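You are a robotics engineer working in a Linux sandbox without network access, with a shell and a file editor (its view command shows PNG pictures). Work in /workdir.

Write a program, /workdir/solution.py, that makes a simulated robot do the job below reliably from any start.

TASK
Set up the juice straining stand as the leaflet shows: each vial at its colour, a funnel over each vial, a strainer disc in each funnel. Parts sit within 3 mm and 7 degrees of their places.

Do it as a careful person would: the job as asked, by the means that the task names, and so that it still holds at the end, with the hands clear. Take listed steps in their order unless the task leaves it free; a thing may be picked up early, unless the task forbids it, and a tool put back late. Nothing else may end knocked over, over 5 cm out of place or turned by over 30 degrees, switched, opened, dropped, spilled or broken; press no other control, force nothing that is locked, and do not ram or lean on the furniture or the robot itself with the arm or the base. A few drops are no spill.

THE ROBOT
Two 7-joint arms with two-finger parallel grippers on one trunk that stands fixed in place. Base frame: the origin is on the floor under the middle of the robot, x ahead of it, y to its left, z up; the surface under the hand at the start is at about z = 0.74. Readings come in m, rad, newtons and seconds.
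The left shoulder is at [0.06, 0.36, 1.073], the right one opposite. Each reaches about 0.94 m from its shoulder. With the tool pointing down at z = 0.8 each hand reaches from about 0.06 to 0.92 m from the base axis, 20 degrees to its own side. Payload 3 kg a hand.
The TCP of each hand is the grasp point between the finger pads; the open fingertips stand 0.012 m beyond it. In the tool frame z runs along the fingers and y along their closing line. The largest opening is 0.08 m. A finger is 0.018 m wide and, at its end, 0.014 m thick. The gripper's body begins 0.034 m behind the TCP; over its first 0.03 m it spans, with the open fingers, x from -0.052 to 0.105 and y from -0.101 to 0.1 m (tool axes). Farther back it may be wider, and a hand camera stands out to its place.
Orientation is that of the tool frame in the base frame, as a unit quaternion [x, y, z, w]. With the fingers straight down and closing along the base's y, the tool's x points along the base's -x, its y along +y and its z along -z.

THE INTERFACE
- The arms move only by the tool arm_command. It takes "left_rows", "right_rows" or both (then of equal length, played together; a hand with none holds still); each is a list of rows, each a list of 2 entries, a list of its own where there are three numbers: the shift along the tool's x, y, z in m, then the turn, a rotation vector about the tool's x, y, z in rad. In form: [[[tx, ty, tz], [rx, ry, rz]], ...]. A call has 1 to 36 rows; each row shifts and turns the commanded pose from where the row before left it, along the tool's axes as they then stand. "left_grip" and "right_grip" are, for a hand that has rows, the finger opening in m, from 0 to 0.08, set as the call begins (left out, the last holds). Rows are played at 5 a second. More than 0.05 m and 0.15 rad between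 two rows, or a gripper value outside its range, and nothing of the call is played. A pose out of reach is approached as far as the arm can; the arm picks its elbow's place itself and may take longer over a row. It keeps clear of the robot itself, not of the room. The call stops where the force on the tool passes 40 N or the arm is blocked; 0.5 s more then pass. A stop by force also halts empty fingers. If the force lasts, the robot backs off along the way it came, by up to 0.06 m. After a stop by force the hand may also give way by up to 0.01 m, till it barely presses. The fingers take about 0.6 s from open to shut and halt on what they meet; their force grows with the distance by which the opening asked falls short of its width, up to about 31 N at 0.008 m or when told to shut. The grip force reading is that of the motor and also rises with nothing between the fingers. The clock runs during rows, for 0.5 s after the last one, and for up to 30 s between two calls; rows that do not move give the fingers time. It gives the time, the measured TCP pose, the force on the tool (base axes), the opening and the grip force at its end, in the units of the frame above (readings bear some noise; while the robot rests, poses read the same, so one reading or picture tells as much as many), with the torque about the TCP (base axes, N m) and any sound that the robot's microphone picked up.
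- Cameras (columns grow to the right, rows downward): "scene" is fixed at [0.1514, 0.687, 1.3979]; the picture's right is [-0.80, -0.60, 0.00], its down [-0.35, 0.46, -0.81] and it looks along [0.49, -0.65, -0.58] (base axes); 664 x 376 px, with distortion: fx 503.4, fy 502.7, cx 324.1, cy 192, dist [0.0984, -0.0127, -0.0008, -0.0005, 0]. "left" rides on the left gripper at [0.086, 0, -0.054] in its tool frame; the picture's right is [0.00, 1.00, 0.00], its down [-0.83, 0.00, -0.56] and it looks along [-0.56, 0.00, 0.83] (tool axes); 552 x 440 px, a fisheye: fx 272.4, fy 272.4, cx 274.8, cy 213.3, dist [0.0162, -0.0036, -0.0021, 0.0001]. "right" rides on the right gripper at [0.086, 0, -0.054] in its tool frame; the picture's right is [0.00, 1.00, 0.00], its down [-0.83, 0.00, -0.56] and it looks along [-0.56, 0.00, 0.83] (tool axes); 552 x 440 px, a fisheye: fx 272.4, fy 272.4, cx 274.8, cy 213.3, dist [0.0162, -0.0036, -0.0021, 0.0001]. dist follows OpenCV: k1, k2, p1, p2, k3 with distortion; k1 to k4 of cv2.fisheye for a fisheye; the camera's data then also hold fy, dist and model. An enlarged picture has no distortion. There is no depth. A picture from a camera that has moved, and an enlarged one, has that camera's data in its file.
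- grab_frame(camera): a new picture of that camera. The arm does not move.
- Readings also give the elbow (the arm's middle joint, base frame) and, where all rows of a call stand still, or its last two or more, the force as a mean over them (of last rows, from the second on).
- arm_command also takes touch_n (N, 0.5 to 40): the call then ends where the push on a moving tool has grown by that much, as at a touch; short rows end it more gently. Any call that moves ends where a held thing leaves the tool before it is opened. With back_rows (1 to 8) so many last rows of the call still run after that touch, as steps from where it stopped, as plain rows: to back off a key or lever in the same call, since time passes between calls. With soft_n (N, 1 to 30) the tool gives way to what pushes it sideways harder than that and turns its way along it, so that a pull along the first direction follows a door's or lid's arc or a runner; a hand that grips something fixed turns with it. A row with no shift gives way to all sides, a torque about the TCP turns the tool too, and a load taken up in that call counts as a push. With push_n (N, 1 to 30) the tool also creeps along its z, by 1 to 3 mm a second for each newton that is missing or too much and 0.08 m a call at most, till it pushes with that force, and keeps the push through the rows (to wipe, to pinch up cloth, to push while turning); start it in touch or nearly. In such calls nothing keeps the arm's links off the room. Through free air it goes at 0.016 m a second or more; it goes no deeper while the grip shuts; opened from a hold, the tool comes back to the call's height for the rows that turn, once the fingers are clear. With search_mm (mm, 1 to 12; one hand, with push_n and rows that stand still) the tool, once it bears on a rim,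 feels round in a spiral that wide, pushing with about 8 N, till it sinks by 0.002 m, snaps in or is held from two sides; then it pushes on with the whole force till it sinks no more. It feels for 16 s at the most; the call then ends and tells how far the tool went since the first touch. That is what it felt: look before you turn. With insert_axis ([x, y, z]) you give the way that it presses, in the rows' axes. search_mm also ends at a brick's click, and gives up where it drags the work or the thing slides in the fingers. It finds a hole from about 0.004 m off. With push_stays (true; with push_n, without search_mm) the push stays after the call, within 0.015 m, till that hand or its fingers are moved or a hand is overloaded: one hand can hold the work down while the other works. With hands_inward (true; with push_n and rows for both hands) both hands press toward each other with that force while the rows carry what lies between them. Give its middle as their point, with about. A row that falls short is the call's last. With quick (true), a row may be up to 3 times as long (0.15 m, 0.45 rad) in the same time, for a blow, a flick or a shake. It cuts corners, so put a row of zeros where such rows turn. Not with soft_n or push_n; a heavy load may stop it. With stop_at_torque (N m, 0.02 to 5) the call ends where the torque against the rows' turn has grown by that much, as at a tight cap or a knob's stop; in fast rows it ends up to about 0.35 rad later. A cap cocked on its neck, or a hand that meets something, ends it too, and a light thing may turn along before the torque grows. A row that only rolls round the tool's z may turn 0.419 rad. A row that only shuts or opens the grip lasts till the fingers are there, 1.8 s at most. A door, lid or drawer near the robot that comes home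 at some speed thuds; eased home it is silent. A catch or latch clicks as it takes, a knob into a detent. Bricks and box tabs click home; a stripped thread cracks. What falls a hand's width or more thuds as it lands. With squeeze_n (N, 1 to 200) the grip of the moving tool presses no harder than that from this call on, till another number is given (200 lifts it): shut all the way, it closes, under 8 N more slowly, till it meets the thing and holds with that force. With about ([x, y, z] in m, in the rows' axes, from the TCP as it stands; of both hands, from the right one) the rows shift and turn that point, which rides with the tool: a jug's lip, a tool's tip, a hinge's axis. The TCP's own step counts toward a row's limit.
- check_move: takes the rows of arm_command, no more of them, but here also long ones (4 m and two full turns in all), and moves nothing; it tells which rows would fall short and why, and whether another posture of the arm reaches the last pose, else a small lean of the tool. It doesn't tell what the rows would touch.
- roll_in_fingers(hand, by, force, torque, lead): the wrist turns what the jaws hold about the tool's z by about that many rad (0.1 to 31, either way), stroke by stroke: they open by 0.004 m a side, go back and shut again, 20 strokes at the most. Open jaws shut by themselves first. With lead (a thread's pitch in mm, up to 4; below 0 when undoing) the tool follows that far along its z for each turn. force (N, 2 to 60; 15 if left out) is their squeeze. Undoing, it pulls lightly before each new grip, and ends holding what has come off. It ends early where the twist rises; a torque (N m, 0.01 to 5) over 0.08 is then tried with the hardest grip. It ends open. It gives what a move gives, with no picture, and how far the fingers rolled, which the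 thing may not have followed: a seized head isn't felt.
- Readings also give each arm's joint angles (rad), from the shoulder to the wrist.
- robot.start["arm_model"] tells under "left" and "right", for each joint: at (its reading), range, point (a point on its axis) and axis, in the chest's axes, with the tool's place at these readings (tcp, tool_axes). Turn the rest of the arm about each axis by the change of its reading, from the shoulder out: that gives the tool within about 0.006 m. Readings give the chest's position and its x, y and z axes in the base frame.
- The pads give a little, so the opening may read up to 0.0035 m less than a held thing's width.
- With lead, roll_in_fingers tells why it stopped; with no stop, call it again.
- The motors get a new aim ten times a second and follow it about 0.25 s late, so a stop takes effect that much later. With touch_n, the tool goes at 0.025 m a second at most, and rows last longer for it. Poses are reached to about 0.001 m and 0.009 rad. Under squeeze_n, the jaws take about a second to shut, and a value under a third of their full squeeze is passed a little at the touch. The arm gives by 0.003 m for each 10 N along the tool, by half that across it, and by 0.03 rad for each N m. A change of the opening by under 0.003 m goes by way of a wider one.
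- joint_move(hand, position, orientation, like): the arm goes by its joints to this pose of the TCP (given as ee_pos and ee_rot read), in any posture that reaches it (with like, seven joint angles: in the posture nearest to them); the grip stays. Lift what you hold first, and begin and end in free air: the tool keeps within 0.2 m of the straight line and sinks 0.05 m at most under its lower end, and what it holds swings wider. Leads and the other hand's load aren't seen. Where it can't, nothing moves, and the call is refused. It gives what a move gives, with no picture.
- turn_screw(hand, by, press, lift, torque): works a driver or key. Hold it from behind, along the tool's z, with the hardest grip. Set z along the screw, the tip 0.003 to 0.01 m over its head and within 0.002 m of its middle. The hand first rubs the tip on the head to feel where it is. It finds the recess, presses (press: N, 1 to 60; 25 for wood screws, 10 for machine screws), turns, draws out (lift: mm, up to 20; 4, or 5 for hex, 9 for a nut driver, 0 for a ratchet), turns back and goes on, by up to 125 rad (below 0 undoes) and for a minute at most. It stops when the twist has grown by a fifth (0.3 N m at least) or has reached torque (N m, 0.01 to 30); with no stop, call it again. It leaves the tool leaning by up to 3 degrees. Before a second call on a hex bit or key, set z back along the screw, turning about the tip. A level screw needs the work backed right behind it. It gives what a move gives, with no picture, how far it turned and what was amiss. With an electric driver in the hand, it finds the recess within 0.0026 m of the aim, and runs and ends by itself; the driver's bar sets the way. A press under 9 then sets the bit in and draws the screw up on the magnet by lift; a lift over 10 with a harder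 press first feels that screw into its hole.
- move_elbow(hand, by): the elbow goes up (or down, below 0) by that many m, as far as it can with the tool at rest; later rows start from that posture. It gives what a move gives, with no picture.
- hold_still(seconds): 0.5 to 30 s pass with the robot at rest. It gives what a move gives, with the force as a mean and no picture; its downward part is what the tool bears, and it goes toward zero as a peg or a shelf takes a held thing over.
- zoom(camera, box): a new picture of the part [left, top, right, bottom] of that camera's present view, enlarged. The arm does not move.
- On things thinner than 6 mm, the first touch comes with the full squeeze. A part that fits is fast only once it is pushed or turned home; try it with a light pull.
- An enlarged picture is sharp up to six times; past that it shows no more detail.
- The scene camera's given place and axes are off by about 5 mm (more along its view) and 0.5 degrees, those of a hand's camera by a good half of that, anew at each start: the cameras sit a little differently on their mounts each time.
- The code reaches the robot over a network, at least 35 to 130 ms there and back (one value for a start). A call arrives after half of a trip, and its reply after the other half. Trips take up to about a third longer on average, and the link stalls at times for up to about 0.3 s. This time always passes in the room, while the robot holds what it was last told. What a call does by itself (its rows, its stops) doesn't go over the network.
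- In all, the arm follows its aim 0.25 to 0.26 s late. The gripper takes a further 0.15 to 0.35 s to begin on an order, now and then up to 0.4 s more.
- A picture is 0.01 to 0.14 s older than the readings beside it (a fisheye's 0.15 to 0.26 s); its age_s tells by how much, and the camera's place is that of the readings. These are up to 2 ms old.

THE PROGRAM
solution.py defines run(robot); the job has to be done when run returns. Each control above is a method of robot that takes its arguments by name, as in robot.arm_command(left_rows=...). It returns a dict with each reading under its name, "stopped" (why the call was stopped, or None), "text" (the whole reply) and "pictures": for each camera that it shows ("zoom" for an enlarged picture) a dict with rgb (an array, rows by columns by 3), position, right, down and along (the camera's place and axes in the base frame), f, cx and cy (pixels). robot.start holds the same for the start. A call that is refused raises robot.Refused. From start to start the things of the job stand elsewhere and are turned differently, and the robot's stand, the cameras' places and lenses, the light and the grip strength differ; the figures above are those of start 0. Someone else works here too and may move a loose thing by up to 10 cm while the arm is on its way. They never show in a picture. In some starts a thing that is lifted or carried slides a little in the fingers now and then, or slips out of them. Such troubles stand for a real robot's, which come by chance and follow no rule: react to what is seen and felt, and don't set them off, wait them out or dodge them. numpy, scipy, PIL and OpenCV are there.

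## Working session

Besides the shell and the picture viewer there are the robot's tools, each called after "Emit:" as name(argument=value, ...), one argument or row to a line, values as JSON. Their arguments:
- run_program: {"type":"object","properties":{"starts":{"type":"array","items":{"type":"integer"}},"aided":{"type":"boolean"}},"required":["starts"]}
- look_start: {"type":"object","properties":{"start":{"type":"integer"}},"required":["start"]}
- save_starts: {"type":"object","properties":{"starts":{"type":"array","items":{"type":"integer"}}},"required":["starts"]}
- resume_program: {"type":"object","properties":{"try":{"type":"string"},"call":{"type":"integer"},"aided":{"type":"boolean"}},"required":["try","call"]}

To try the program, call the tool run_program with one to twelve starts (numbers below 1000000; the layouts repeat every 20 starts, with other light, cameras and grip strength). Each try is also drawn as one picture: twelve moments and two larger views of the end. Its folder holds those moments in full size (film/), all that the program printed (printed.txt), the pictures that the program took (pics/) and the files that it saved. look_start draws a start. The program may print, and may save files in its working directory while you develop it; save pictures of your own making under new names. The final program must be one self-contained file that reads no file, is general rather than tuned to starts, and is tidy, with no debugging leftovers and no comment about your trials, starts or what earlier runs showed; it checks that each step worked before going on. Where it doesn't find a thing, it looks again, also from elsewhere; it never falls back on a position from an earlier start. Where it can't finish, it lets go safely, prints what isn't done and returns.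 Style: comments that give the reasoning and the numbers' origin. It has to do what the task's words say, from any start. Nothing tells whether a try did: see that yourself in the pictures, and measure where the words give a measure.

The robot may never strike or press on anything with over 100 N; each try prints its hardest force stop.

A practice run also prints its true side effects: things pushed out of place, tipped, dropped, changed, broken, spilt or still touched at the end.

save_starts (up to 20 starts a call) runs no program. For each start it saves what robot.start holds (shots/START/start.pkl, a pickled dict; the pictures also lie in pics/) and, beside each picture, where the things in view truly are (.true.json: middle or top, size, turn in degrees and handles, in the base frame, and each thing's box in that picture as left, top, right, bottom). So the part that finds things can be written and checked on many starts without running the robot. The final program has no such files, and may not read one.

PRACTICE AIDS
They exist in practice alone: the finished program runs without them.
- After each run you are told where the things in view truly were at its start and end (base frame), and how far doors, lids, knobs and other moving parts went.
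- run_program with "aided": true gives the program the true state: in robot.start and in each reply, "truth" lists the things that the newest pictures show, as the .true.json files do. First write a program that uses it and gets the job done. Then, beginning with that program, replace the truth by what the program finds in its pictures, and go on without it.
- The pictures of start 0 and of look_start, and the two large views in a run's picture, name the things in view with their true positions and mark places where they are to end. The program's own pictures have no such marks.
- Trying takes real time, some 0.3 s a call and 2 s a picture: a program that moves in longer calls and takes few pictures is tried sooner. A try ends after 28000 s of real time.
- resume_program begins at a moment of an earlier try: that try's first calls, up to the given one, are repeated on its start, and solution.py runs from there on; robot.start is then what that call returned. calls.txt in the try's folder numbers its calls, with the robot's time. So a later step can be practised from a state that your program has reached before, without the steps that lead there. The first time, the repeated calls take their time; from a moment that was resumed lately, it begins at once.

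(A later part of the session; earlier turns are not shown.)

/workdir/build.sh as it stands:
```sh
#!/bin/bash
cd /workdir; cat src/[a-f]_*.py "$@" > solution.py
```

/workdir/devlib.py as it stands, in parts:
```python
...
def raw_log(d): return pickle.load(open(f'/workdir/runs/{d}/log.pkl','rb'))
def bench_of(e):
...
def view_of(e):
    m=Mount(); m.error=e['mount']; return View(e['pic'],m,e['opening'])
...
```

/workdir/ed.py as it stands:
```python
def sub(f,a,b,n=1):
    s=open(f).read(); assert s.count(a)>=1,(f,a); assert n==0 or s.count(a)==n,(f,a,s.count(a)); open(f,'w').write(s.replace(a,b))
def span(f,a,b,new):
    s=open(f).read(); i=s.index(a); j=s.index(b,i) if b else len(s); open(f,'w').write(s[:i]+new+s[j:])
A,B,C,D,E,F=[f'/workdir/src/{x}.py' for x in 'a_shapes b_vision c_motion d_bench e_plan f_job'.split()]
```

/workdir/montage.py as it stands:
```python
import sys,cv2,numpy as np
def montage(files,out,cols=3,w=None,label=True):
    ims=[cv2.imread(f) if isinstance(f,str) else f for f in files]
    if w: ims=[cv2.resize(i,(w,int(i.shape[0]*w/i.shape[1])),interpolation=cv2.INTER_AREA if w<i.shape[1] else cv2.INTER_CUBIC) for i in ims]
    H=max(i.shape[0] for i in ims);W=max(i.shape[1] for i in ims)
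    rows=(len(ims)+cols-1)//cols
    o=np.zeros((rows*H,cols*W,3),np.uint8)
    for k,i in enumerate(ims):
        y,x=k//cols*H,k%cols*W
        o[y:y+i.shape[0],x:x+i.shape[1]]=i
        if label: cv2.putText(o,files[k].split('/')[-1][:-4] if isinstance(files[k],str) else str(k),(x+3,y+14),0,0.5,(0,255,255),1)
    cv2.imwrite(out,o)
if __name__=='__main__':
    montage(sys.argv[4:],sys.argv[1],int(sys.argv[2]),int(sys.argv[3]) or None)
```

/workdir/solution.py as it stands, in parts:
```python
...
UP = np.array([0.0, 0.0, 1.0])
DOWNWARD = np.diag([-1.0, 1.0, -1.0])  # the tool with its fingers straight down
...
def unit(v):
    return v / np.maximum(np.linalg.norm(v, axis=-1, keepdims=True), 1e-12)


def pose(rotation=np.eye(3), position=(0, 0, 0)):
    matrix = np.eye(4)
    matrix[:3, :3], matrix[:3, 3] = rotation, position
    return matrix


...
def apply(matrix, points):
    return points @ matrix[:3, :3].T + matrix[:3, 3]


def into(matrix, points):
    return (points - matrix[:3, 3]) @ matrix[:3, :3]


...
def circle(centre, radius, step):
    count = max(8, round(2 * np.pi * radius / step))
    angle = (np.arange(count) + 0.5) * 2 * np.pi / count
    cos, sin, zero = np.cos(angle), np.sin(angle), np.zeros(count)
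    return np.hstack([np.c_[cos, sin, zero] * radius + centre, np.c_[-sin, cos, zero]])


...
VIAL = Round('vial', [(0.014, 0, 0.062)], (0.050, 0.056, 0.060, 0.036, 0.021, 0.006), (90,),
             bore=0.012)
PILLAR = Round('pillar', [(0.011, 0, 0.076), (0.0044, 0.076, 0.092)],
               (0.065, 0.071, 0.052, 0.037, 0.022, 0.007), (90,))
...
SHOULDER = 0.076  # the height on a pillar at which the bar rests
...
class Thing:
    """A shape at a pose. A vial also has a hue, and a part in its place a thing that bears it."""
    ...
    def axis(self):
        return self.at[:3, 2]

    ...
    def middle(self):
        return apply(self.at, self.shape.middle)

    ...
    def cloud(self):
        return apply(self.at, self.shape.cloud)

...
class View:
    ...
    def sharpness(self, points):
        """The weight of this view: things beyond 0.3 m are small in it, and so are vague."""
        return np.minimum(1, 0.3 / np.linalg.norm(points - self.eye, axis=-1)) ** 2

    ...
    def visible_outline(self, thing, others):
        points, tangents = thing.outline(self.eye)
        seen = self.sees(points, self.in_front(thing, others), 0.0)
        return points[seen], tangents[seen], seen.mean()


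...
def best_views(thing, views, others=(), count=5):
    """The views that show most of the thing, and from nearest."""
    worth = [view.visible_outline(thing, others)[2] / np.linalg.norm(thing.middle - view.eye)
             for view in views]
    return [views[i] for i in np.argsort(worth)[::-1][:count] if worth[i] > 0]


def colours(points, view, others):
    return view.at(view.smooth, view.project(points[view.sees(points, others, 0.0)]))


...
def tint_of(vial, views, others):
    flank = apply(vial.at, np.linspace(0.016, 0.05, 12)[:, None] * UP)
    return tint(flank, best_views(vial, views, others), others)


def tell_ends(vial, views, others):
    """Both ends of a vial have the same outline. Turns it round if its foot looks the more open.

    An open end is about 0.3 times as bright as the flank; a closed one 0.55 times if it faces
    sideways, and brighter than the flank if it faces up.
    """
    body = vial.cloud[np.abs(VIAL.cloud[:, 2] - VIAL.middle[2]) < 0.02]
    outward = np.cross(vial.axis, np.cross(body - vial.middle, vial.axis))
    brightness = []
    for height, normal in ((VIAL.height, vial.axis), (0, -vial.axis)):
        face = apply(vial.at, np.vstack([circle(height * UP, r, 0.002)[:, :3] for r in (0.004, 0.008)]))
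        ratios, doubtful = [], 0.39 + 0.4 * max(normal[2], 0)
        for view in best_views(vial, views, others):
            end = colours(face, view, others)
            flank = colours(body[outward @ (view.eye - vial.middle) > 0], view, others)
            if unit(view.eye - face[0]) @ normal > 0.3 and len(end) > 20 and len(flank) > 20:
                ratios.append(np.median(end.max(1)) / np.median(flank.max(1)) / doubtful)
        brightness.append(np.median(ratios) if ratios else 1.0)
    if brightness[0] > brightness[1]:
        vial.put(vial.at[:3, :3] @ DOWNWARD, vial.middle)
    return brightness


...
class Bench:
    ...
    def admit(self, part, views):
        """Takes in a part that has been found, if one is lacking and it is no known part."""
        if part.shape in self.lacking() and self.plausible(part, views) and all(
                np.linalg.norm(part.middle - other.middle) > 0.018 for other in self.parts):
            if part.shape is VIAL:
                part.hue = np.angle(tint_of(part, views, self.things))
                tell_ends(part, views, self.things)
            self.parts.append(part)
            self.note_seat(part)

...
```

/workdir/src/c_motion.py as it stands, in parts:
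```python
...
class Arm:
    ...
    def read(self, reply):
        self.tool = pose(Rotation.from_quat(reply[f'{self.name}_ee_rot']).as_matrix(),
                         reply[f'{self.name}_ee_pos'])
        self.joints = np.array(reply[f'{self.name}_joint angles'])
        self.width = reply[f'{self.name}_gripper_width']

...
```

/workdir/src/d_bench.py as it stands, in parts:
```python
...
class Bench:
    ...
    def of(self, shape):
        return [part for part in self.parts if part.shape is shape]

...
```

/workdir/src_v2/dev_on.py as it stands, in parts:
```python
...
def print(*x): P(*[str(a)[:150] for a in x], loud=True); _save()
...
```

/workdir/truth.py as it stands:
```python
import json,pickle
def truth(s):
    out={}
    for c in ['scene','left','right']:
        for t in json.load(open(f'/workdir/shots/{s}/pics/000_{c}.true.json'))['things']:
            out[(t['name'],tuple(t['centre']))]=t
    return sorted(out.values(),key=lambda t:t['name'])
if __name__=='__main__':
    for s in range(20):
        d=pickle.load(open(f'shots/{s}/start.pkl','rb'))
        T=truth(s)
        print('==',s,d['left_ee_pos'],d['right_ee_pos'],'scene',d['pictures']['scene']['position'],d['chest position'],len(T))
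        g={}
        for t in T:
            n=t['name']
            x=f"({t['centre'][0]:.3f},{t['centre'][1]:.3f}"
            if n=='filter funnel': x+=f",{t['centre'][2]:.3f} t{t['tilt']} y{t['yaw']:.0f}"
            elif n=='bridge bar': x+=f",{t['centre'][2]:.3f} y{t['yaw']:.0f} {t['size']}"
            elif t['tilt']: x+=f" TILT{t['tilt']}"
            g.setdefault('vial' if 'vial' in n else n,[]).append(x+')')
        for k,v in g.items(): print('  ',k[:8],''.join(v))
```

```bash
cd /workdir; cat src/f_job.py
```

```text
# ---------------------------------------------------------------------------------------------
# The job

# The first views, as x and y from the base's middle, yaw and tilt; y and yaw are mirrored for
# the right hand. This close to the base the hand stays in front of the leaflet.
SURVEY = ((0, 0.16, -70, 10), (-0.06, 0.04, 0, 20), (-0.06, 0.36, 0, 25), (0.04, 0.38, 0, 0),
          (0.03, 0.25, 70, 10))


class Job:
    def __init__(self, robot):
        self.robot, self.bench = robot, Bench()
        self.arms = [Arm(robot, 'left'), Arm(robot, 'right')]
        self.arm = None  # the arm at work; the other one rests
        self.hold = None  # how it holds a part, while it does
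        self.scene = None  # where the last part was handled
        self.failed = []  # tool poses at which a pick failed
        self.refuted = []  # guesses that a close look has ruled out

    def room(self):
        return Room(self.bench, self.bench.things, lenient=True)

    # Getting about with an empty hand

    def travel(self, arm, target):
        """Goes there over everything that may stand on the table; False if there is no way."""
        room, hand = self.room(), hand_solid(arm.width)
        routed = room.gap(hand, target) >= ROOMY and room.route(
            arm, arm.joints, arm.tool, target, hand, floor=TABLE + 0.14)
        if routed:
            self.use(arm)
            if arm.can_follow(routed[0]):
                arm.follow(routed[0])
                return True
        return False

    def park(self):
        arm = self.arm
        if arm:
            rest = arm.rest(self.bench.wall)
            if not self.travel(arm, rest):
                # A move by the joints may sink by 0.05 m, and still has to pass over the parts.
                arm.follow(glide(arm.tool, pose(arm.tool[:3, :3], (*arm.tool[:2, 3], LOOKOUT + 0.05))))
                arm.take_posture(rest, arm.home)
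            self.tidy_posture()
        self.arm = None

    def use(self, arm):
        if arm is not self.arm:
            self.park()
            self.arm = arm

    def tidy_posture(self):
        """The elbow drifts from move to move, and would in time reach the wall or a joint's stop."""
        arm = self.arm
        if arm and arm.better_posture() is not None:
            clear = pose(arm.tool[:3, :3], (*arm.tool[:2, 3], LOOKOUT + 0.01))
            if arm.tool[2, 3] > LOOKOUT or self.travel(arm, clear):
                if (joints := arm.better_posture()) is not None:
                    arm.take_posture(arm.tool, joints)

    # Looking

    def survey(self):
        """Finds the base, takes views all round it and sets the cameras right on its outline."""
        bench = self.bench
        views = [View(self.robot.start['pictures'][arm.name], arm.mount, arm.width)
                 for arm in self.arms]
        lookouts = [(arm, x) for x in (0.45, 0.65) for arm in self.arms]
        while not (base := find_base(views, (0.25, -0.4), (0.95, 0.4))):  # all within reach
            if not lookouts:
                raise Trouble('the base is not to be seen')
            arm, x = lookouts.pop(0)
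            arm.follow(glide(arm.tool, pose(tool_turn(0, 15), (x, 0.2 * arm.side, 1.06)), 0.04))
            views.append(arm.look())
        bench.base, bench.origin, (x, y, _) = base, base.middle, base.middle
        left, right = self.arms
        right.follow(glide(right.tool, right.rest(bench.wall), 0.04), OPEN)
        for arm in (left, right):
            self.use(arm)
            for dx, dy, yaw, tilt in SURVEY:
                target = pose(tool_turn(arm.side * yaw, tilt),
                              (max(x + dx, 0.4), y + arm.side * dy, LOOKOUT))
                arm.follow(glide(arm.tool, target, 0.04), OPEN)
                views.append(arm.look())
            fit(base, STANDING, [view for view in views if view.mount is arm.mount],
                reaches=(8, 6, 4, 3, 2, 2), mount=arm.mount)
        bench.read_labels(views)
        return views

    def look_at(self, spot, count, heading=0.0):
        """Up to so many views of the spot: along the heading, against it, then from the sides."""
        views = []
        self.tidy_posture()
        for bearing in np.degrees(heading) + np.array([0, 180, 90, -90, 45, -45]):
            # From 0.24 m up the fingertips stay over all parts; 0.14 m aside shows their flanks.
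            eye = spot + turn(np.radians(bearing) * UP) @ (-0.14, 0, 0.24)
            arms = sorted(self.arms, key=lambda arm: arm is not self.arm)
            # A hand that cannot face the spot has it in view with the camera straight down.
            for arm, (veer, tilt) in product(arms, ((0, 4), (50, 15), (-50, 15), (100, 34),
                                                    (-100, 34))):
                rotation = tool_turn(bearing + veer, tilt)
                target = pose(rotation, eye - rotation @ CAMERA[:3, 3])
                if np.isfinite(strain(arm, target)) and self.travel(arm, target):
                    views.append(arm.look())
                    break
            if len(views) == count:
                break
        return views

    def examine(self, guess):
        """Looks at a guess from close by and from several sides; takes in what it finds there."""
        bench = self.bench
        views = self.look_at(guess.middle, 3, np.arctan2(guess.axis[1], guess.axis[0]))
        part, score = bench.identify(guess, views) if len(views) > 1 else (guess, 0)
        if score > FOUND:
            part.settle()
            bench.admit(part, views)
        if part not in bench.parts:
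            self.refuted.append(guess)
        return views

    def find_parts(self, views):
        """Takes in what plainly stands upright, then examines the best guesses for the rest."""
        bench = self.bench
        bench.find_upright(views)
        for on_table in (True, False):
            # What fell is more likely near where it was handled: 0.1 m weighs like 0.02 of match.
            ranked = sorted(bench.suspects(views, on_table), key=lambda pair: -pair[1] + (
                0 if self.scene is None else 0.2 * np.linalg.norm(pair[0].middle - self.scene)))
            refuted = len(self.refuted)
            for guess, score in ranked:
                new = all(np.linalg.norm(guess.middle - other.middle) > 0.025
                          for other in self.refuted + bench.parts)
                if (new and score > THERE and guess.shape in bench.lacking()
                        and len(self.refuted) < refuted + 3):
                    views += self.examine(guess)

    def take_stock(self, views):
        """Looks where the last part was handled and, while things are lacking, ever more widely."""
        bench, self.refuted = self.bench, []
        tour = [bench.base.middle + (dx, dy, 0) for dy in (-0.38, 0, 0.38) for dx in (-0.06, 0.16)]
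        first = [] if self.scene is None else [np.r_[self.scene[:2], TABLE + 0.02]]
        tour.sort(key=lambda place: sum(np.linalg.norm(place - spot) for spot in first))
        for places, count in ((first, 3), (tour[:2], 2), (tour[2:], 2)):
            for place in places:
                views += self.look_at(place, count)
            if views:
                bench.find_fixtures(views)
                bench.review(views, 0.4)
                self.find_parts(views)
                if bench.complete():
                    if self.scene is None:
                        bench.at_first = Search(views, [copy(thing) for thing in bench.things])
                    return

    def inspect(self):
        """Looks along the whole stand and checks that every part is still in its place."""
        bench = self.bench
        views = [view for y in (-0.09, 0.09)
                 for view in self.look_at(apply(bench.base.at, np.array([0, y, 0.04])), 1)]
        bench.refit(bench.base, views)
        gone = bench.review(views, 0.4)
        if gone:
            self.scene = gone[0].middle
            raise Trouble(f'a {gone[0].shape.name} is not where it was')

    # Handling one part

    def choose(self, tasks):
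        """The best plan that the robot agrees to, or None."""
        self.tidy_posture()
        for plan in islice(plans(self.bench, self.arms, tasks, self.failed), 12):
            self.use(plan.arm)
            if plan.arm.can_follow(plan.path):
                return plan
        return None

    def reach(self, arm, part, approach, opening, planned):
        """Takes a last look at the part, then lowers the fingers to the planned pose beside it."""
        self.scene, before = part.middle, Thing(part.shape, part.at)
        arm.follow(approach, opening)
        gone = self.bench.review([arm.look()], 0.3)
        if gone or np.linalg.norm(part.middle - before.middle) > 0.006:
            self.scene = gone[0].middle if gone else self.scene
            raise Trouble(f'a {(gone or [part])[0].shape.name} is not where it was')
        target = part.at @ np.linalg.inv(before.at) @ planned
        self.failed.append(target)  # till it has worked
        arm.follow(glide(arm.tool, shifted(target, 0.035 * UP)))
        arm.feel(target, 0.005, 6)
        self.bench.forget(part)  # from here on it may have moved
        if not arm.is_at(target, 0.005, 0.05):
            raise Trouble(f'the fingers met something on their way down to the {part.shape.name}')
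        return target

    def push(self, part):
        """Pushes a part to where the hand has room, and finds it again. False if there is no way."""
        self.tidy_posture()
        for arm, approach, start, end in islice(pushes(self.bench, self.arms, part, self.failed), 12):
            self.use(arm)
            if arm.can_follow(approach + glide(approach[-1], start) + glide(start, end)):
                stroke = (end - start)[:3, 3]
                start = self.reach(arm, part, approach, 0, start)
                arm.feel(shifted(start, stroke), 0.004, 6)  # the bar, the heaviest, weighs 2.4 N
                self.scene = part.middle + (arm.tool - start)[:3, 3]
                arm.follow(glide(arm.tool, shifted(arm.tool, -0.004 * unit(stroke))))
                self.let_go()
                self.take_stock([])
                return True
        return False

    def pick(self, plan):
        arm, hold = plan.arm, plan.hold
        target = self.reach(arm, hold.part, plan.approach, hold.opening, plan.pick)
        arm.grip(0)
        # The pads centre the part between them; along them it stays where it stood.
        offset = into(arm.tool, target[:3, 3]) * [1, 0, 1]
        hold.local = hold.local @ pose(position=-offset)
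        self.hold = hold
        self.check_grip()
        if plan.draw.any():
            arm.follow(glide(arm.tool, shifted(arm.tool, plan.draw), 0.004))
        self.failed.pop()

    def holding(self):
        """The pads give by up to 3.5 mm, so the opening reads that much less than the part."""
        return self.hold is not None and -0.0045 < self.arm.width - self.hold.width < 0.003

    def check_grip(self):
        if not self.holding():
            raise Trouble(f'the fingers do not hold the {self.hold.part.shape.name}')

    def way_to(self, seat):
        arm, hold, room = self.arm, self.hold, self.room()
        return hold.carry(room, arm, arm.joints, arm.tool, seat, hold.deliveries(room, seat))

    def carry(self, seat):
        path = self.way_to(seat)
        if not path:
            raise Trouble(f'there is no free way for the {self.hold.part.shape.name}')
        try:
            self.arm.follow(path)
        finally:
            self.scene = self.arm.tool[:3, 3]
        self.check_grip()

    def measure_held(self, view):
        """Where the part is in the fingers. It may have slid along the pads or swung between them."""
        hold, axes = self.hold, view.tool[:3, :3]
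        play = freedom((0.004, 0.0004, 0.006), (0.015, 0.2, 0.015), axes)
        tried = []
        for slides, swings in ((((0, 0), (0, 0.008), (0, -0.008), (0, 0.016)), (0, -9, 9)),
                               (product((-0.007, 0, 0.007), (-0.008, 0, 0.008, 0.016, 0.024)),
                                range(-36, 37, 9))):
            for (across, along), swing in product(slides, swings):
                rotation = turn([0, np.radians(swing), 0])
                slip = pose(rotation, (across, 0, along) + PAD_MIDDLE * (UP - rotation[:, 2]))
                guess = Thing(hold.part.shape, view.tool @ slip @ np.linalg.inv(hold.local))
                fit(guess, play, [view], reaches=(12, 8, 5, 3, 2, 2))
                tried.append((match(guess, [view])[0], guess))
            score, best = max(tried, key=lambda pair: pair[0])
            if score > 0.55:
                break
        if score < 0.3:
            raise Trouble(f'the {hold.part.shape.name} is not to be seen in the fingers')
        hold.part.at, hold.local = best.at, np.linalg.inv(best.at) @ view.tool

    def aim(self, seat):
        """Looks at the held part and its seat in one picture, so that the camera's errors cancel.

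        Returns the tool pose, in the terms of the arm's readings, that puts the part in the seat.
        """
        arm, part, bench = self.arm, self.hold.part, self.bench
        view = arm.look()
        self.measure_held(view)
        if bench.refit(seat.bearer, [view], [part]) is False:
            self.scene = seat.at[:3, 3]
            raise Trouble(f'the {seat.bearer.shape.name} is not where it was')
        return seat.straighten(part) @ np.linalg.inv(part.at) @ arm.tool

    def insert(self, seat, target):
        """Lowers the part by touch. True if it comes to rest at the seat's depth."""
        arm, play = self.arm, 0.002 if seat.depth else 0.005  # the table has no rim to catch on

        def high():
            self.check_grip()
            return arm.tool[2, 3] - target[2, 3] > play

        above, below = shifted(target, (seat.depth + 2 * play) * UP), shifted(target, -2 * play * UP)
        arm.feel(above, 0.004, 4)
        if not arm.is_at(above, 0.004, 0.05):
            return False
        arm.settle(above)
        # The arm stops 0.25 s late; rows of 1.5 mm keep that to 2 mm, or some 6 N. A part that
        # rubs on the wall of its hole needs the firmer push; one on the rim needs the search.
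        for force in (3, 6):
            if high():
                arm.feel(below, 0.0015, force)
        if high() and seat.depth and seat.shape is not BAR:
            arm.command([STILL] * 5, push_n=6, search_mm=3, insert_axis=(-arm.tool[2, :3]).tolist())
        return not high() and arm.tool[2, 3] > target[2, 3] - play and arm.is_at(target, 0.006, 0.1)

    def centre(self, seat):
        """Each seat leaves about 1 mm of play, which would add up; this takes it out before letting go.

        The height of a seated part is known, so one picture tells its place to about 0.3 mm.
        """
        arm, part, bench = self.arm, self.hold.part, self.bench
        view = arm.look()
        bench.refit(bench.base, [view])
        bench.refit(seat.bearer, [view])
        if bench.refit(part, [view]):
            # Half way between the middle of what bears it and the base's own hole below.
            y = min((*VIAL_HOLES, *PILLAR_HOLES),
                    key=lambda hole: abs(hole - into(bench.base.at, part.middle)[1]))
            goal = (seat.at[:3, 3] + apply(bench.base.at, np.array([0, y, 0]))) / 2
            offset = np.clip(goal - part.at[:3, 3], -0.0025, 0.0025)
            arm.settle(shifted(arm.tool, (*offset[:2], 0.0007)))  # just off its seat, to slide freely

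    def place(self, seat):
        arm, hold, bench = self.arm, self.hold, self.bench
        self.carry(seat)
        for _ in range(5):
            target = self.aim(seat)
            hover = shifted(target, (seat.depth + HOVER) * UP)
            roomy = self.room().gap(hand_solid(hold.opening), target) > TIGHT
            if not roomy or not arm.is_at(hover, 0.02, 0.1):  # the part has slipped by much
                self.carry(seat)
            elif self.insert(seat, target):
                break
            else:
                arm.follow(glide(arm.tool, shifted(arm.tool, (hover - arm.tool)[2, 3] * UP), 0.008))
        else:
            raise Trouble(f'the {hold.part.shape.name} does not go into its place')
        part = hold.part
        part.at = target @ np.linalg.inv(hold.local)
        part.at = seat.straighten(part)
        bench.parts.append(part)
        bench.note_seat(part)
        if part.bearer:
            self.centre(seat)
        self.let_go()
        view = arm.look()
        bench.refit(seat.bearer, [view])
        if bench.refit(part, [view]) is False or part.bearer and not seat.holds(part):
            bench.forget(part)
            raise Trouble(f'the {part.shape.name} did not stay in its place')

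    def let_go(self):
        """Opens the fingers a little and draws the hand straight up."""
        arm = self.arm
        if self.hold:
            arm.grip(min(OPEN, max(arm.width, self.hold.width) + 2 * FINGER_GAP))
        self.hold = None
        if arm.tool[2, 3] < LOOKOUT - 0.02:
            arm.follow(glide(arm.tool, shifted(arm.tool, 0.045 * UP), 0.012))

    def move(self, tasks):
        """Carries out one of the tasks. False if there is no plan for any."""
        plan = self.choose(tasks) if tasks else None
        if plan:
            self.pick(plan)
            self.place(plan.seat)
        return plan is not None

    # The order of work

    def set_aside(self, part):
        """Moves the part to where it can go on from: upright, or else laid down in a better way."""
        bench = self.bench
        if can_be_picked(Room(bench, bench.without(part)), self.arms, part):
            for lying in (False, True) if part.lean > LYING and part.shape.leans else (False,):
                if self.move([(part, seat) for seat in stepping_stones(bench, self.arms, part, lying)]):
                    return True
        return False

    def clear_the_way(self, step):
        """Moves aside a part of a later step that the stand would hem in; False if there is none."""
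        bench = self.bench
        for shape in STEPS[STEPS.index(step) + 1:]:
            for part in bench.loose(shape):
                if bench.base.distance(part.cloud).min() < 0.11 and not part.vetted:
                    part.vetted, later = True, bench.as_built_up_to(part)
                    plan = next(plans(later, self.arms, [(part, later.seats(shape)[0])], tries=30),
                                None)
                    if (not plan or plan.gap < 0.006) and self.set_aside(part):
                        return True
        return False

    def advance(self, step):
        """Puts one part of this step in its place, or moves one to where that will be possible."""
        bench = self.bench
        loose = bench.loose(step)
        # Lying parts need a slanted hand at the stand, so they go first, while there is room.
        for parts in ([part for part in loose if part.lean > LYING],
                      [part for part in loose if part.lean <= LYING]):
            if self.move(bench.tasks(parts)) or any(map(self.set_aside, parts)):
                return
        if not any(map(self.push, loose)):
            raise Trouble(f'there is no way to get a {step.name} to its place')

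    def free_hand(self):
        """Sets down what the hand still holds, if need be right where it is, and lets go."""
        arm, hold = self.arm, self.hold
        arm.read(self.robot.hold_still(seconds=1))  # what fell comes to rest meanwhile
        if self.holding() and not hold.stuck:
            part, hold.stuck = hold.part, True  # should this fail as well, there is no third try
            part.at = arm.tool @ np.linalg.inv(hold.local)
            for lying in (False, True) if part.shape.leans else (False,):
                if seat := next(filter(self.way_to, self.bench.spare_seats(part, lying)), None):
                    self.place(seat)
                    return
        if hold and arm.width > 0.003:
            arm.feel(pose(arm.tool[:3, :3], (*arm.tool[:2, 3], TABLE + 0.012)), 0.003, 3)
        self.let_go()

    def undone(self):
        return [shape for shape in STEPS if len(self.bench.placed(shape)) < NEEDED[shape]]

    def work(self):
        bench = self.bench
        views, unsure, setbacks = self.survey(), True, 0
        for _ in range(80):  # 18 parts, and ample room for second tries
            try:
                if unsure:
                    self.free_hand()
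                    self.take_stock(views if self.scene is None else [])
                    unsure = False
                if not self.undone():
                    self.inspect()
                    return
                step = self.undone()[0]
                if not bench.loose(step):
                    raise Trouble(f'a {step.name} is not to be found')
                if not self.clear_the_way(step):
                    self.advance(step)
                setbacks = 0
            except (Trouble, self.robot.Refused) as trouble:
                unsure, setbacks = True, setbacks + 1
                if setbacks == 6:  # in a row, with no part moved between them
                    raise
                print(f'Taking stock: {trouble}.')

    def finish(self):
        if self.hold:
            self.hold.stuck = True
            self.free_hand()
        self.park()


def run(robot):
    job = Job(robot)
    for stage in (job.work, job.finish):
        try:
            stage()
        except (Trouble, robot.Refused) as trouble:
            print(f'Stopped: {trouble}.')
    for shape in job.undone():
        print(f'Not done: {NEEDED[shape] - len(job.bench.placed(shape))} x {shape.name}.')
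    if not job.undone():
        print('The stand is set up.')
```

```bash
cd /workdir; cat src/dev_on.py src/dev_drop.py; cat t30.py; cat t6.py; cat devlib.py
```

```text
import pickle as _pk, time as _time, sys as _sys, builtins as _bi
np.set_printoptions(precision=4, suppress=True, linewidth=220)
_LOG = []; _T = [0]; _JOB = []; _M = [None]; _F = open('dbg.txt', 'w'); _T0 = _time.time()
def P(*x, loud=False):
    _bi.print(f'{_T[0]:6.1f}', *x, file=_F, flush=True)
    if loud: _bi.print(f'{_T[0]:.0f}', *x, flush=True)
def print(*x): P(*[str(a)[:150] for a in x], loud=True); _save()
def _yt(T): return f'{np.degrees(np.arctan2(-T[0,1],T[1,1])):.0f}/{np.degrees(np.arctan2(T[2,0],-T[2,2])):.0f}'
def _mm(v): return '(' + ' '.join(f'{x*1e3:.1f}' for x in v) + ')'
def _th(t): return f'{t.shape.name} {t.middle.round(3)} lean {np.degrees(t.lean):.0f} hd {np.degrees(np.arctan2(t.axis[1],t.axis[0])):.0f}'
def _save(): _pk.dump([dict(e, mount=e['mount'].error) for e in _LOG], open('log.pkl', 'wb'))
def _wrap(cls, name):
    def deco(f):
        old = getattr(cls, name); setattr(cls, name, lambda *a, **k: f(old, *a, **k)); return f
    return deco
@_wrap(Arm, 'read')
def _(old, self, reply): old(self, reply); _T[0] = reply['time_s']; self.reply = reply
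@_wrap(Job, '__init__')
def _(old, self, robot): old(self, robot); _JOB.append(self)
@_wrap(View, '__init__')
def _(old, self, picture, mount, opening):
    old(self, picture, mount, opening); self.n = len(_LOG); j = _JOB[0]
    _LOG.append(dict(pic=dict(picture), opening=opening, mount=mount, t=_T[0], hues=list(j.bench.label_hues), arm=j.arm and j.arm.name,
        arms=[(a.name, a.tool.copy(), a.joints.copy()) for a in j.arms],
        things=[(t.shape.name, t.at.copy(), t.hue, t.bearer is not None) for t in j.bench.things], held=[(j.hold.part.shape.name, j.hold.local.copy())] if j.hold else []))
_match = match
def match(*a, **k): _M[0] = _match(*a, **k); return _M[0]
@_wrap(Bench, 'refit')
def _(old, self, thing, views, *a, **k):
    m = thing.middle; r = old(self, thing, views, *a, **k)
    if thing in self.things and (r is False or _M[0][0] < .5 and r or np.linalg.norm(thing.middle - m) > .002):
        P('refit', _th(thing), _mm(thing.middle - m), f'sc {_M[0][0]:.2f} sh {_M[0][1]:.2f}', r, [v.n for v in views][-6:], 'placed' if thing.bearer else '')
    return r
@_wrap(Bench, 'admit')
def _(old, self, part, views):
    old(self, part, views); P('admit', _th(part), part in self.parts, '' if part.hue is None else f'hue {np.degrees(part.hue):.0f}', 'placed' if part.bearer else '')
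@_wrap(Bench, 'suspects')
def _(old, self, views, *a):
    t = _time.time(); r = old(self, views, *a)
    if self.lacking(): P('suspects', a, f'{_time.time()-t:.0f}s views', [v.n for v in views], *[f'\n         {_th(g)} {s:.2f}' for g, s in r])
    return r
@_wrap(Bench, 'identify')
def _(old, self, guess, views):
    t = _time.time(); r = old(self, guess, views); P('identify', _th(guess), '->', _th(r[0]), f'{r[1]:.2f}', [v.n for v in views], f'{_time.time()-t:.0f}s', loud=True); return r
@_wrap(Job, 'find_parts')
def _(old, self, views):
    old(self, views); b = self.bench
    P('found; lack', [s.name for s in b.lacking()], 'base', b.base.middle, 'rack', bool(b.rack), 'leaflet', bool(b.leaflet), f'real {_time.time()-_T0:.0f}'); _save()
@_wrap(Job, 'choose')
def _(old, self, tasks):
    t = _time.time(); plan = old(self, tasks)
    if plan: P('plan', _th(plan.hold.part), plan.arm.name, f'gap {plan.gap*1e3:.0f} {_yt(plan.pick)}>{_yt(plan.path[-1])} to', plan.seat.at[:3, 3].round(3), 'draw', _mm(plan.draw), f'{_time.time()-t:.0f}s')
    else: P('no plan for', [_th(p) for p in {p for p, _ in tasks}], f'{_time.time()-t:.0f}s')
    return plan
@_wrap(Arm, 'can_follow')
def _(old, self, path):
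    r = old(self, path)
    if not r: P('  refused', self.name, path[-1][:3, 3].round(3), _yt(path[-1]))
    return r
@_wrap(Arm, 'feel')
def _(old, self, target, step, force):
    r = old(self, target, step, force)
    P('  feel', force, _mm(self.tool[:3, 3] - target[:3, 3]), f'{angle_between(self.tool,target)*1e3:.0f}mr F', r[self.name + '_wrist_force'], 'w', self.width, (r['stopped'] or '')[:30]); return r
@_wrap(Arm, 'command')
def _(old, self, rows, grip=None, **k):
    r = old(self, rows, grip, **k)
    if 'search_mm' in k: P('  spiral', (r['stopped'] or '')[:200], loud=False)
    elif r['stopped'] and 'touch_n' not in k: P('  STOP', self.name, self.tool[:3, 3].round(3), r['stopped'][:200], self.joints, r[self.name + '_elbow'], 'F', r[self.name + '_wrist_force'])
    if 'sound' in r and r['sound']: P('  sound', r['sound'])
    return r
@_wrap(Job, 'measure_held')
def _(old, self, view):
    local = self.hold.local; old(self, view); d = np.linalg.inv(self.hold.local) @ local
    P('  held', f'view {view.n} sc {_match(self.hold.part,[view])[0]:.2f} slip', _mm(d[:3, 3]), np.degrees(Rotation.from_matrix(d[:3, :3]).as_rotvec()).round(1), 'w', self.arm.width)
@_wrap(Job, 'place')
def _(old, self, seat):
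    part = self.hold.part; old(self, seat); P('placed', part.shape.name, _mm(part.at[:3, 3] - seat.at[:3, 3]), 'view', len(_LOG) - 1)
@_wrap(Job, 'centre')
def _(old, self, seat):
    t = self.arm.tool; old(self, seat); b = self.bench; part = self.hold.part
    P('  centre', f'sc {_M[0][0]:.2f} sh {_M[0][1]:.2f} part-seat', _mm((part.at - seat.at)[:3, 3]), 'in base', _mm(into(b.base.at, part.at[:3, 3])), 'moved', _mm((self.arm.tool - t)[:3, 3]), 'base', b.base.middle)
_run = run
def run(robot):
    try: _run(robot)
    finally: P('end', f'real {_time.time()-_T0:.0f}', loud=True); _save()


# practice only: opens the fingers during a carry, to exercise the recovery
_RNG = []
@_wrap(Job, 'carry')
def _(old, self, seat):
    if not _RNG: _RNG.append(np.random.default_rng(int(abs(self.bench.base.middle[0]) * 1e7) % 100000))
    rng = _RNG[0]; part = self.hold.part; self.drops = getattr(self, 'drops', 0)
    if self.drops < 5 and rng.random() < {VIAL: .3, PILLAR: .4, BAR: .5, FUNNEL: .3, DISC: .25}[part.shape] and (path := self.way_to(seat)):
        self.drops += 1; k = int(rng.uniform(.15, .95) * len(path)); arm = self.arm
        arm.follow(path[:k + 1]); P('DROP', part.shape.name, 'at', (arm.tool @ np.linalg.inv(self.hold.local))[:3, 3].round(3), loud=True)
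        arm.command(rows_along(arm.tool, path[k + 1:k + 4]) + [STILL], min(.08, arm.width + .008)); arm.grip(0)
        self.scene = arm.tool[:3, 3]; self.check_grip()
    old(self, seat)
from cases import *
first={}
for k in map(int,sys.argv[1:]):
    d,i,sh,P=CASES[k]; P=np.array(P); L=raw_log(d); V=[view_of(e) for e in L[i:i+3]]; B=bench_of(L[i]); t0=time.time()
    for p in [p for p in B.parts if np.linalg.norm(p.middle-P)<.02 or p.middle[0]>.83 and p.middle[1]>.45]: B.parts.remove(p)
    e=next(e for e in L if len(e['things'])==21); B.at_first=Search([view_of(x) for x in L[:12]],things_of(e))
    o=f'{k} {sh.name} lack {[x.name for x in B.lacking()]}'; best=None
    for on in (True,False):
        S=sorted(B.suspects(V,on),key=lambda p:-p[1]); o+=f' |{"T" if on else "A"} '+' '.join(f'{s:.2f}@{np.linalg.norm(g.middle-P)*1e3:.0f}' for g,s in S)
        for g,s in S:
            if np.linalg.norm(g.middle-P)<.03 and (best is None or s>best[1]): best=g,s
    t1=time.time(); W=[view_of(e) for e in L[i+3:i+6]]; W=[v for v in W if np.linalg.norm(v.eye-P)<.33]; W=W if len(W)==3 else V
    g,s=B.identify(best[0] if best else Thing(sh).put(np.eye(3),P+.01),W)
    o+=f' || id{"*" if W is V else ""} {s:.2f}@{np.linalg.norm(g.middle-P)*1e3:.0f} {th(g).split("]")[1]} ok {B.plausible(g,W)}'
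    if g.shape is VIAL: o+=f' ends {np.round(tell_ends(g,W,B.things),2)}'
    print(o,f't {t1-t0:.0f}+{time.time()-t1:.0f}',flush=True)
from devlib import *
for s in map(int,sys.argv[1:]):
    V,m=survey_log(s); t0=time.time(); B=Bench()
    S=Search(V[:2],[]); r=S.best(S.plates(BASE,.761,(.25,-.4),(.95,.4),np.arange(-44,45,2)),STANDING)
    if not r or r[0][1]<.42:
        S=Search(V[:4],[]); r=S.best(S.plates(BASE,.761,(.25,-.4),(.95,.4),np.arange(-44,45,2)),STANDING); print('more views')
    B.base,sc=r[0]; B.origin=B.base.middle
    for h in('left','right'): fit(B.base,STANDING,[v for v in V if v.mount is m[h]],(),(8,6,4,3,2,2),m[h])
    B.read_labels(V); B.find_fixtures(V); t1=time.time()
    SC={}; best=Search.best
    def wrap(self,*a,**k):
        r=best(self,*a,**k)
        for t,x in r: SC[t]=x
        return r
    Search.best=wrap
    B.find_upright(V); T=true_things(s); t2=time.time()
    o=f'base {sc:.2f} rack {B.rack and match(B.rack,V)[0]:.2f} leaf {match(B.leaflet,V)[0] if B.leaflet else 0:.2f} min {min(SC.get(p,1) for p in B.parts):.2f} rej {sorted([(round(float(x),2),t.shape.name) for t,x in SC.items() if t not in B.parts])[::-1][:3]}'
    for shape in B.lacking():
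        S=Search(V,B.things)
        for t,x in S.best(B.guesses(S,shape,30,True),LOOSE,4):
            o+=f' | {shape.name} {t.middle} {np.degrees(t.lean):.0f} {x:.2f}'
            if x>FOUND: t.settle(); B.admit(t,V)
    Search.best=best
    for p in B.parts:
        mid=p.middle-(0,0,.006) if p.shape is BAR else p.middle
        d,nm,t=min(((np.linalg.norm(c-mid),nm,t) for nm,c,t in T),key=lambda x:x[0])
        if p.lean>.1 or d>.002 and d<.02: o+=f' ;{p.shape.name} d {d*1e3:.1f} true {t["tilt"] if d<.02 else "?"}'
    miss=[nm for nm,c,t in T if min(np.linalg.norm(c-p.middle) for p in B.parts)>.008]
    print(s,'lack',[x.name for x in B.lacking()],miss,f't {t1-t0:.0f}+{t2-t1:.0f}+{time.time()-t2:.0f}',o,flush=True)
    pickle.dump(([(t.shape.name,t.at,t.hue) for t in B.things],B.label_hues,m),open(f'/workdir/benches/bench{s%20}.pkl','wb'))
import pickle,glob,time,sys,os
from solution import *
from truth import truth
from montage import montage
np.set_printoptions(precision=3,suppress=True,linewidth=200)
def survey_log(s):
    f=sorted(glob.glob(f'/workdir/runs/*_start{s}/log.pkl'),key=lambda f:(os.path.getsize(f)>2e7,f))[0]
    log=pickle.load(open(f,'rb')); m={'left':Mount(),'right':Mount()}
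    return [View(p,m[h],0.08) for h,p in log],m
def draw(v,things,k=2):
    im=cv2.resize(np.clip(v.rgb[...,::-1]*(150/np.percentile(v.rgb,80)),0,255).astype(np.uint8),None,fx=k,fy=k,interpolation=cv2.INTER_CUBIC)
    for t in things:
        p,_,_=v.visible_outline(t,things)
        c={'vial':(0,255,0),'pillar':(255,255,0),'funnel':(0,0,255),'disc':(255,0,255)}.get(t.shape.name,(0,255,255))
        for x,y in (v.project(p)+.5)*k-.5: cv2.circle(im,(int(round(x)),int(round(y))),0 if k<3 else 1,c,-1)
    return im
NAME={'pillar':'pillar','bridge bar':'bar','filter funnel':'funnel','strainer disc':'disc'}
def true_things(s):
    return [(NAME.get(t['name'],'vial'),np.array(t['centre']),t) for t in truth(s%20)]
SH={x.name:x for x in (BASE,RACK,LEAFLET,BAR,VIAL,PILLAR,FUNNEL,DISC)}
def load_bench(s):
    L,hues,m=pickle.load(open(f'/workdir/benches/bench{s%20}.pkl','rb')); B=Bench(); B.label_hues=hues
    for n,at,hue in L:
        t=Thing(SH[n],at); t.hue=hue
        if n in('base','rack','leaflet'): setattr(B,n,t)
        else: B.parts.append(t)
    B.origin=B.base.middle
    return B,m
def crop(v,things,P,half=.05,size=240):
    c=v.project(np.array(P,float)); h=int(v.focus*half/np.linalg.norm(P-v.eye)); k=max(1,round(size/2/h))
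    im=draw(v,things,k); im=cv2.copyMakeBorder(im,h*k,h*k,h*k,h*k,0); x,y=(np.clip(c,0,[551,439])*k).astype(int)
    return cv2.resize(im[y:y+2*h*k,x:x+2*h*k],(size,size),interpolation=cv2.INTER_AREA)
def run_log(d):
    """views of a full run (new format), with the entries"""
    log=pickle.load(open(f'/workdir/runs/{d}/log.pkl','rb')); V=[]
    for i,e in enumerate(log):
        m=Mount(); m.error=e['mount']
        v=View(e['pic'],m,e['opening']); v.n=i; v.e=e; V.append(v)
    return V
def things_of(e):
    T=[]
    for n,at,hue,placed in e['things']:
        t=Thing(SH[n],at); t.hue=hue; t.placed=placed; T.append(t)
    return T
def raw_log(d): return pickle.load(open(f'/workdir/runs/{d}/log.pkl','rb'))
def bench_of(e):
    B=Bench(); B.label_hues=e['hues']
    for t in things_of(e):
        if t.shape.name in('base','rack','leaflet'): setattr(B,t.shape.name,t)
        else: B.parts.append(t)
    B.origin=B.base.middle
    for sh in STEPS:
        for p in B.of(sh):
            if p.placed: B.note_seat(p)
    return B
def arms_of(e,s):
    class R: start=pickle.load(open(f'/workdir/shots/{s%20}/start.pkl','rb'))
    A=[]
    for n,T,q in e['arms']:
        a=Arm(R,n); a.tool,a.joints=T,q; A.append(a)
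    return A
def yt(T): return f'{np.degrees(np.arctan2(-T[0,1],T[1,1])):.0f}/{np.degrees(np.arctan2(T[2,0],-T[2,2])):.0f}'
def th(t): return f'{t.shape.name} {t.middle.round(3)} lean {np.degrees(t.lean):.0f} hd {np.degrees(np.arctan2(t.axis[1],t.axis[0])):.0f}'
def view_of(e):
    m=Mount(); m.error=e['mount']; return View(e['pic'],m,e['opening'])
def topdown(B,extra=(),k=1500,c=None,half=.3):
    c=B.base.middle if c is None else c; n=int(2*half*k); im=np.full((n,n,3),255,np.uint8)
    for t in list(B.things)+list(extra):
        P=t.cloud if hasattr(t,'cloud') else t; col={'vial':(0,160,0),'pillar':(160,160,0),'funnel':(0,0,255),'disc':(255,0,255)}.get(t.shape.name if hasattr(t,'cloud') else '',(120,120,120) if hasattr(t,'cloud') else (255,0,0))
        for x,y,z in P: cv2.circle(im,(int((half-(y-c[1]))*k),int((half-(x-c[0]))*k)),1,col,-1)
    return im
```

```bash
cd /workdir; cat cases.py; cat > e1.py <<'EOF'
from ed import *
span(B,'def tell_ends(vial, views, others):','\n\n# ------','''def openness(vial, views, others):
    """How much the vial's top looks like an open end; 0 if it is in doubt or not to be seen.

    An open end is about 0.3 times as bright as the flank; a closed one 0.55 times if it faces
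    sideways, and brighter than the flank if it faces up.
    """
    body = vial.cloud[np.abs(VIAL.cloud[:, 2] - VIAL.middle[2]) < 0.02]
    outward = np.cross(vial.axis, np.cross(body - vial.middle, vial.axis))
    rings = [circle(VIAL.height * UP, radius, 0.002)[:, :3] for radius in (0.004, 0.008)]
    face, doubtful, ratios = apply(vial.at, np.vstack(rings)), 0.39 + 0.4 * max(vial.axis[2], 0), []
    for view in views:
        end = colours(face, view, others)
        flank = colours(body[outward @ (view.eye - vial.middle) > 0], view, others)
        if unit(view.eye - face[0]) @ vial.axis > 0.3 and len(end) > 20 and len(flank) > 20:
            ratios.append(np.median(end.max(1)) / np.median(flank.max(1)))
    return 1 - np.median(ratios) / doubtful if ratios else 0.0


def pin_evidence(pillar, views, others):
    """Adds up the edges along the pin's outline, less the 0.25 that any spot has by chance."""
    total = 0.0
    for view in views:
        points, tangents, _ = view.visible_outline(pillar, others)
        pin = into(pillar.at, points)[:, 2] > SHOULDER + 0.002
        if pin.sum() >= 4:
            support = view.support(points[pin], tangents[pin])
            total += view.sharpness(pillar.middle) * (support - 0.25).sum()
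    return total


def tell_ends(part, views, others):
    """A vial or a pillar matches about as well the wrong way round. This turns it the right way."""
    if part.shape in (VIAL, PILLAR):
        evidence = openness if part.shape is VIAL else pin_evidence
        views, body = best_views(part, views, others), part.shape.cylinders[0][2]
        flipped = Thing(part.shape, part.at @ pose(DOWNWARD, body * UP))
        if evidence(flipped, views, others) > evidence(part, views, others):
            part.at = flipped.at
''')
sub(D,'''                part.hue = np.angle(tint_of(part, views, self.things))
                tell_ends(part, views, self.things)
''','''                part.hue = np.angle(tint_of(part, views, self.things))
            tell_ends(part, views, self.things)
''')
EOF
python e1.py; ./build.sh; grep -n "def tell_ends" -A16 solution.py | tail -8
sed -i 's/    if g.shape is VIAL: o+=f. ends {np.round(tell_ends(g,W,B.things),2)}./    if g.shape in (VIAL,PILLAR):\n        ev=openness if g.shape is VIAL else pin_evidence; fl=Thing(g.shape,g.at@pose(DOWNWARD,g.shape.cylinders[0][2]*UP)); o+=f" ends {ev(g,W,B.things):.2f} {ev(fl,W,B.things):.2f}"/' t30.py; tail -5 t30.py
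```

```text
from devlib import *
CASES=[('013_start38',13,VIAL,(.627,.03,.775)),('013_start38',24,VIAL,(.525,.21,.783)),('013_start38',40,VIAL,(.589,.049,.792)),
('013_start41',22,VIAL,(.519,.106,.754)),('013_start41',33,VIAL,(.457,.242,.754)),('013_start42',40,PILLAR,(.467,.107,.761)),
('013_start43',16,VIAL,(.618,.031,.792)),('013_start43',31,VIAL,(.681,-.023,.754)),('013_start43',46,VIAL,(.613,.138,.775)),
('013_start46',40,PILLAR,(.502,.069,.786)),('013_start46',63,FUNNEL,(.608,-.149,.757)),('013_start49',40,PILLAR,(.506,.142,.751)),
('013_start54',13,VIAL,(.524,.22,.792)),('013_start54',20,VIAL,(.507,.087,.775)),('013_start54',48,VIAL,(.633,.314,.754))]
635-
636-# ---------------------------------------------------------------------------------------------
637-# Searching
638-
639-def plane_grid(low, high, z, step):
640-    x, y = np.meshgrid(np.arange(low[0], high[0], step), np.arange(low[1], high[1], step),
641-                       indexing='ij')
642-    return np.stack([x, y, np.full_like(x, z)], -1)
    g,s=B.identify(best[0] if best else Thing(sh).put(np.eye(3),P+.01),W)
    o+=f' || id{"*" if W is V else ""} {s:.2f}@{np.linalg.norm(g.middle-P)*1e3:.0f} {th(g).split("]")[1]} ok {B.plausible(g,W)}'
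    if g.shape in (VIAL,PILLAR):
        ev=openness if g.shape is VIAL else pin_evidence; fl=Thing(g.shape,g.at@pose(DOWNWARD,g.shape.cylinders[0][2]*UP)); o+=f" ends {ev(g,W,B.things):.2f} {ev(fl,W,B.things):.2f}"
    print(o,f't {t1-t0:.0f}+{time.time()-t1:.0f}',flush=True)
```

```bash
cd /workdir; export OMP_NUM_THREADS=1 OPENBLAS_NUM_THREADS=1; (python t30.py 5 9 11 0 3 > /tmp/o1.txt 2>&1 &) ; python t30.py 1 2 4 6 7 > /tmp/o2.txt 2>&1; sleep 20; cat /tmp/o1.txt /tmp/o2.txt
```

```text
5 pillar lack ['pillar'] |T 0.68@1 0.46@295 0.41@300 0.41@291 |A 0.68@0 0.40@263 0.35@50 || id 0.67@16  lean 104 hd 1 ok True ends 0.00 13.46 t 50+13
9 pillar lack ['pillar'] |T 0.69@0 0.38@267 0.38@265 0.32@272 |A 0.69@0 0.45@306 0.40@247 0.35@259 || id 0.73@0  lean 0 hd -60 ok True ends 17.57 0.00 t 71+20
1 vial lack ['vial'] |T 0.73@1 |A 0.74@1 || id 0.74@0  lean 179 hd 156 ok True ends 0.00 0.60 t 25+7
2 vial lack ['vial'] |T  |A 0.44@1 || id* 0.44@1  lean 1 hd 168 ok True ends 0.58 0.00 t 23+12
4 vial lack ['vial'] |T 0.77@0 |A  || id 0.81@1  lean 89 hd -49 ok True ends 0.41 -0.77 t 26+7
6 vial lack ['vial'] |T 0.44@23 |A 0.77@1 || id 0.80@1  lean 180 hd 62 ok True ends 0.00 0.62 t 33+11
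7 vial lack ['vial'] |T 0.80@1 |A 0.80@1 || id 0.79@1  lean 90 hd 21 ok True ends 0.39 -0.04 t 38+9
```

```bash
cd /workdir; export OMP_NUM_THREADS=1 OPENBLAS_NUM_THREADS=1; cat /tmp/o1.txt | tail -3; ls runs | tail -30 | tr '\n' ' '; cat > t32.py <<'EOF'
from devlib import *
import re
for d in sys.argv[1:]:
    L=raw_log(d); o=d
    for m in re.finditer(r'placed vial .* view (\d+)',open(f'runs/{d}/dbg.txt').read()):
        i=int(m.group(1)); e=L[i]; v=view_of(e); B=bench_of(e); p=B.parts[-1]
        o+=f' {np.degrees(p.hue):.0f}:{openness(p,[v],B.things):.2f}'
    e=next(e for e in L if len(e['things'])==21); B=bench_of(e); V=[view_of(x) for x in L[:12]]
    o+=' | survey '+' '.join(f'{openness(p,best_views(p,V,B.things),B.things):.2f}' for p in B.of(VIAL))
    print(o,flush=True)
EOF
python t32.py $(ls runs | grep -E '^01[012]_')
```

```text
5 pillar lack ['pillar'] |T 0.68@1 0.46@295 0.41@300 0.41@291 |A 0.68@0 0.40@263 0.35@50 || id 0.67@16  lean 104 hd 1 ok True ends 0.00 13.46 t 50+13
9 pillar lack ['pillar'] |T 0.69@0 0.38@267 0.38@265 0.32@272 |A 0.69@0 0.45@306 0.40@247 0.35@259 || id 0.73@0  lean 0 hd -60 ok True ends 17.57 0.00 t 71+20
11 pillar lack ['pillar'] |T 0.49@345 0.48@1 0.42@313 0.40@318 |A 0.57@297 0.53@334 0.48@300 0.48@16 || id 0.51@0  lean 90 hd -76 ok True ends 3.79 -8.36 t 53+9
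009_start21 010_start22 010_start23 010_start24 010_start25 010_start26 010_start27 010_start28 010_start29 010_start30 010_start31 010_start32 010_start33 011_start24 011_start25 011_start27 012_start34 012_start35 012_start36 012_start37 012_start39 012_start40 013_start38 013_start41 013_start42 013_start43 013_start46 013_start49 013_start53 013_start54 Traceback (most recent call last):
  File "/workdir/t32.py", line 5, in <module>
    for m in re.finditer(r'placed vial .* view (\d+)',open(f'runs/{d}/dbg.txt').read()):
                                                      ~~~~^^^^^^^^^^^^^^^^^^^^^
FileNotFoundError: [Errno 2] No such file or directory: 'runs/010_start22/dbg.txt'
```

```bash
cd /workdir; export OMP_NUM_THREADS=1 OPENBLAS_NUM_THREADS=1; python t32.py $(ls runs | grep -E '^01[23]_') 2>&1 | tail -20; cat /tmp/o1.txt | tail -2
```

```text
012_start34 106:0.00 42:0.00 -132:0.00 5:0.61 -62:0.68 | survey 0.47 0.00 0.00 0.42 0.39
012_start35 101:0.00 42:0.00 -137:0.00 5:0.00 -62:0.00 | survey 0.00 0.00 0.00 0.00 0.71
012_start36 6:0.69 44:0.64 -137:0.00 110:0.00 -64:0.00 | survey 0.56 0.41 0.00 0.00 0.49
012_start37 4:0.50 45:0.58 -70:0.64 109:0.65 | survey 0.00 0.44 0.50 0.44 0.00
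012_start39 118:0.56 5:0.48 45:0.00 -136:0.48 -81:0.00 | survey 0.33 0.34 0.00 0.40 0.64
012_start40 43:0.45 -139:0.00 6:0.65 108:0.00 -68:0.46 | survey 0.44 0.00 0.00 0.00 0.00
013_start38 45:0.00 -60:0.00 | survey 0.00 0.00 0.00 0.00 0.00
013_start41 107:0.00 43:0.18 -141:0.00 | survey 0.29 0.00 0.00 0.72 0.00
013_start42 -136:0.00 43:0.62 6:0.00 -66:0.00 110:0.68 | survey 0.45 0.40 0.40 0.00 0.50
013_start43 -141:0.70 42:0.64 | survey 0.00 0.00 0.48 0.00 0.50
013_start46 7:0.00 43:0.57 113:0.00 -137:0.68 | survey 0.00 0.54 0.52 0.00 0.00
013_start49 44:0.62 -65:0.72 109:0.66 | survey 0.54 0.00 0.43 0.00 0.58
013_start53 6:0.00 -139:0.68 -63:0.00 44:0.00 100:0.67 | survey 0.49 0.37 0.00 0.00 0.00
013_start54 | survey 0.00 0.45 0.67 0.47 0.00
0 vial lack ['vial'] |T  |A 0.82@0 || id 0.82@0  lean 91 hd -37 ok True ends 0.45 -0.86 t 16+6
3 vial lack ['vial'] |T 0.81@1 |A  || id 0.82@1  lean 89 hd -81 ok True ends 0.52 -0.66 t 12+3
```

```bash
cd /workdir; export OMP_NUM_THREADS=1 OPENBLAS_NUM_THREADS=1; sed -i 's/B\.things/B.without(p)/g' t32.py; python t32.py $(ls runs | grep -E '^01[23]_') 2>&1 | tail -20
```

```text
012_start34 106:0.68 42:0.55 -132:0.65 5:0.63 -62:0.68 | survey 0.45 0.61 0.39 0.39 0.41
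012_start35 101:0.55 42:0.22 -137:0.43 5:0.41 -62:0.25 | survey 0.42 0.39 0.51 0.49 0.71
012_start36 6:0.67 44:0.63 -137:0.67 110:0.69 -64:0.30 | survey 0.50 0.41 0.67 0.58 0.49
012_start37 4:0.53 45:0.58 -70:0.62 109:0.66 | survey 0.40 0.45 0.53 0.49 0.67
012_start39 118:0.53 5:0.50 45:0.15 -136:0.47 -81:0.23 | survey 0.33 0.37 0.48 0.40 0.65
012_start40 43:0.56 -139:0.59 6:0.65 108:0.69 -68:0.45 | survey 0.44 0.38 0.54 0.61 0.48
013_start38 45:0.59 -60:0.38 | survey 0.54 0.58 0.40 0.51 0.62
013_start41 107:0.67 43:0.18 -141:0.00 | survey 0.30 0.66 0.35 0.71 0.56
013_start42 -136:0.61 43:0.59 6:0.62 -66:0.59 110:0.70 | survey 0.46 0.40 0.42 0.44 0.59
013_start43 -141:0.72 42:0.66 | survey 0.52 0.37 0.50 0.69 0.50
013_start46 7:0.68 43:0.58 113:0.70 -137:0.68 | survey 0.28 0.51 0.53 0.40 0.40
013_start49 44:0.61 -65:0.73 109:0.67 | survey 0.57 0.36 0.44 0.49 0.58
013_start53 6:0.51 -139:0.65 -63:0.69 44:0.61 100:0.69 | survey 0.53 0.37 0.47 0.36 0.57
013_start54 | survey 0.57 0.45 0.68 0.53 0.47
```

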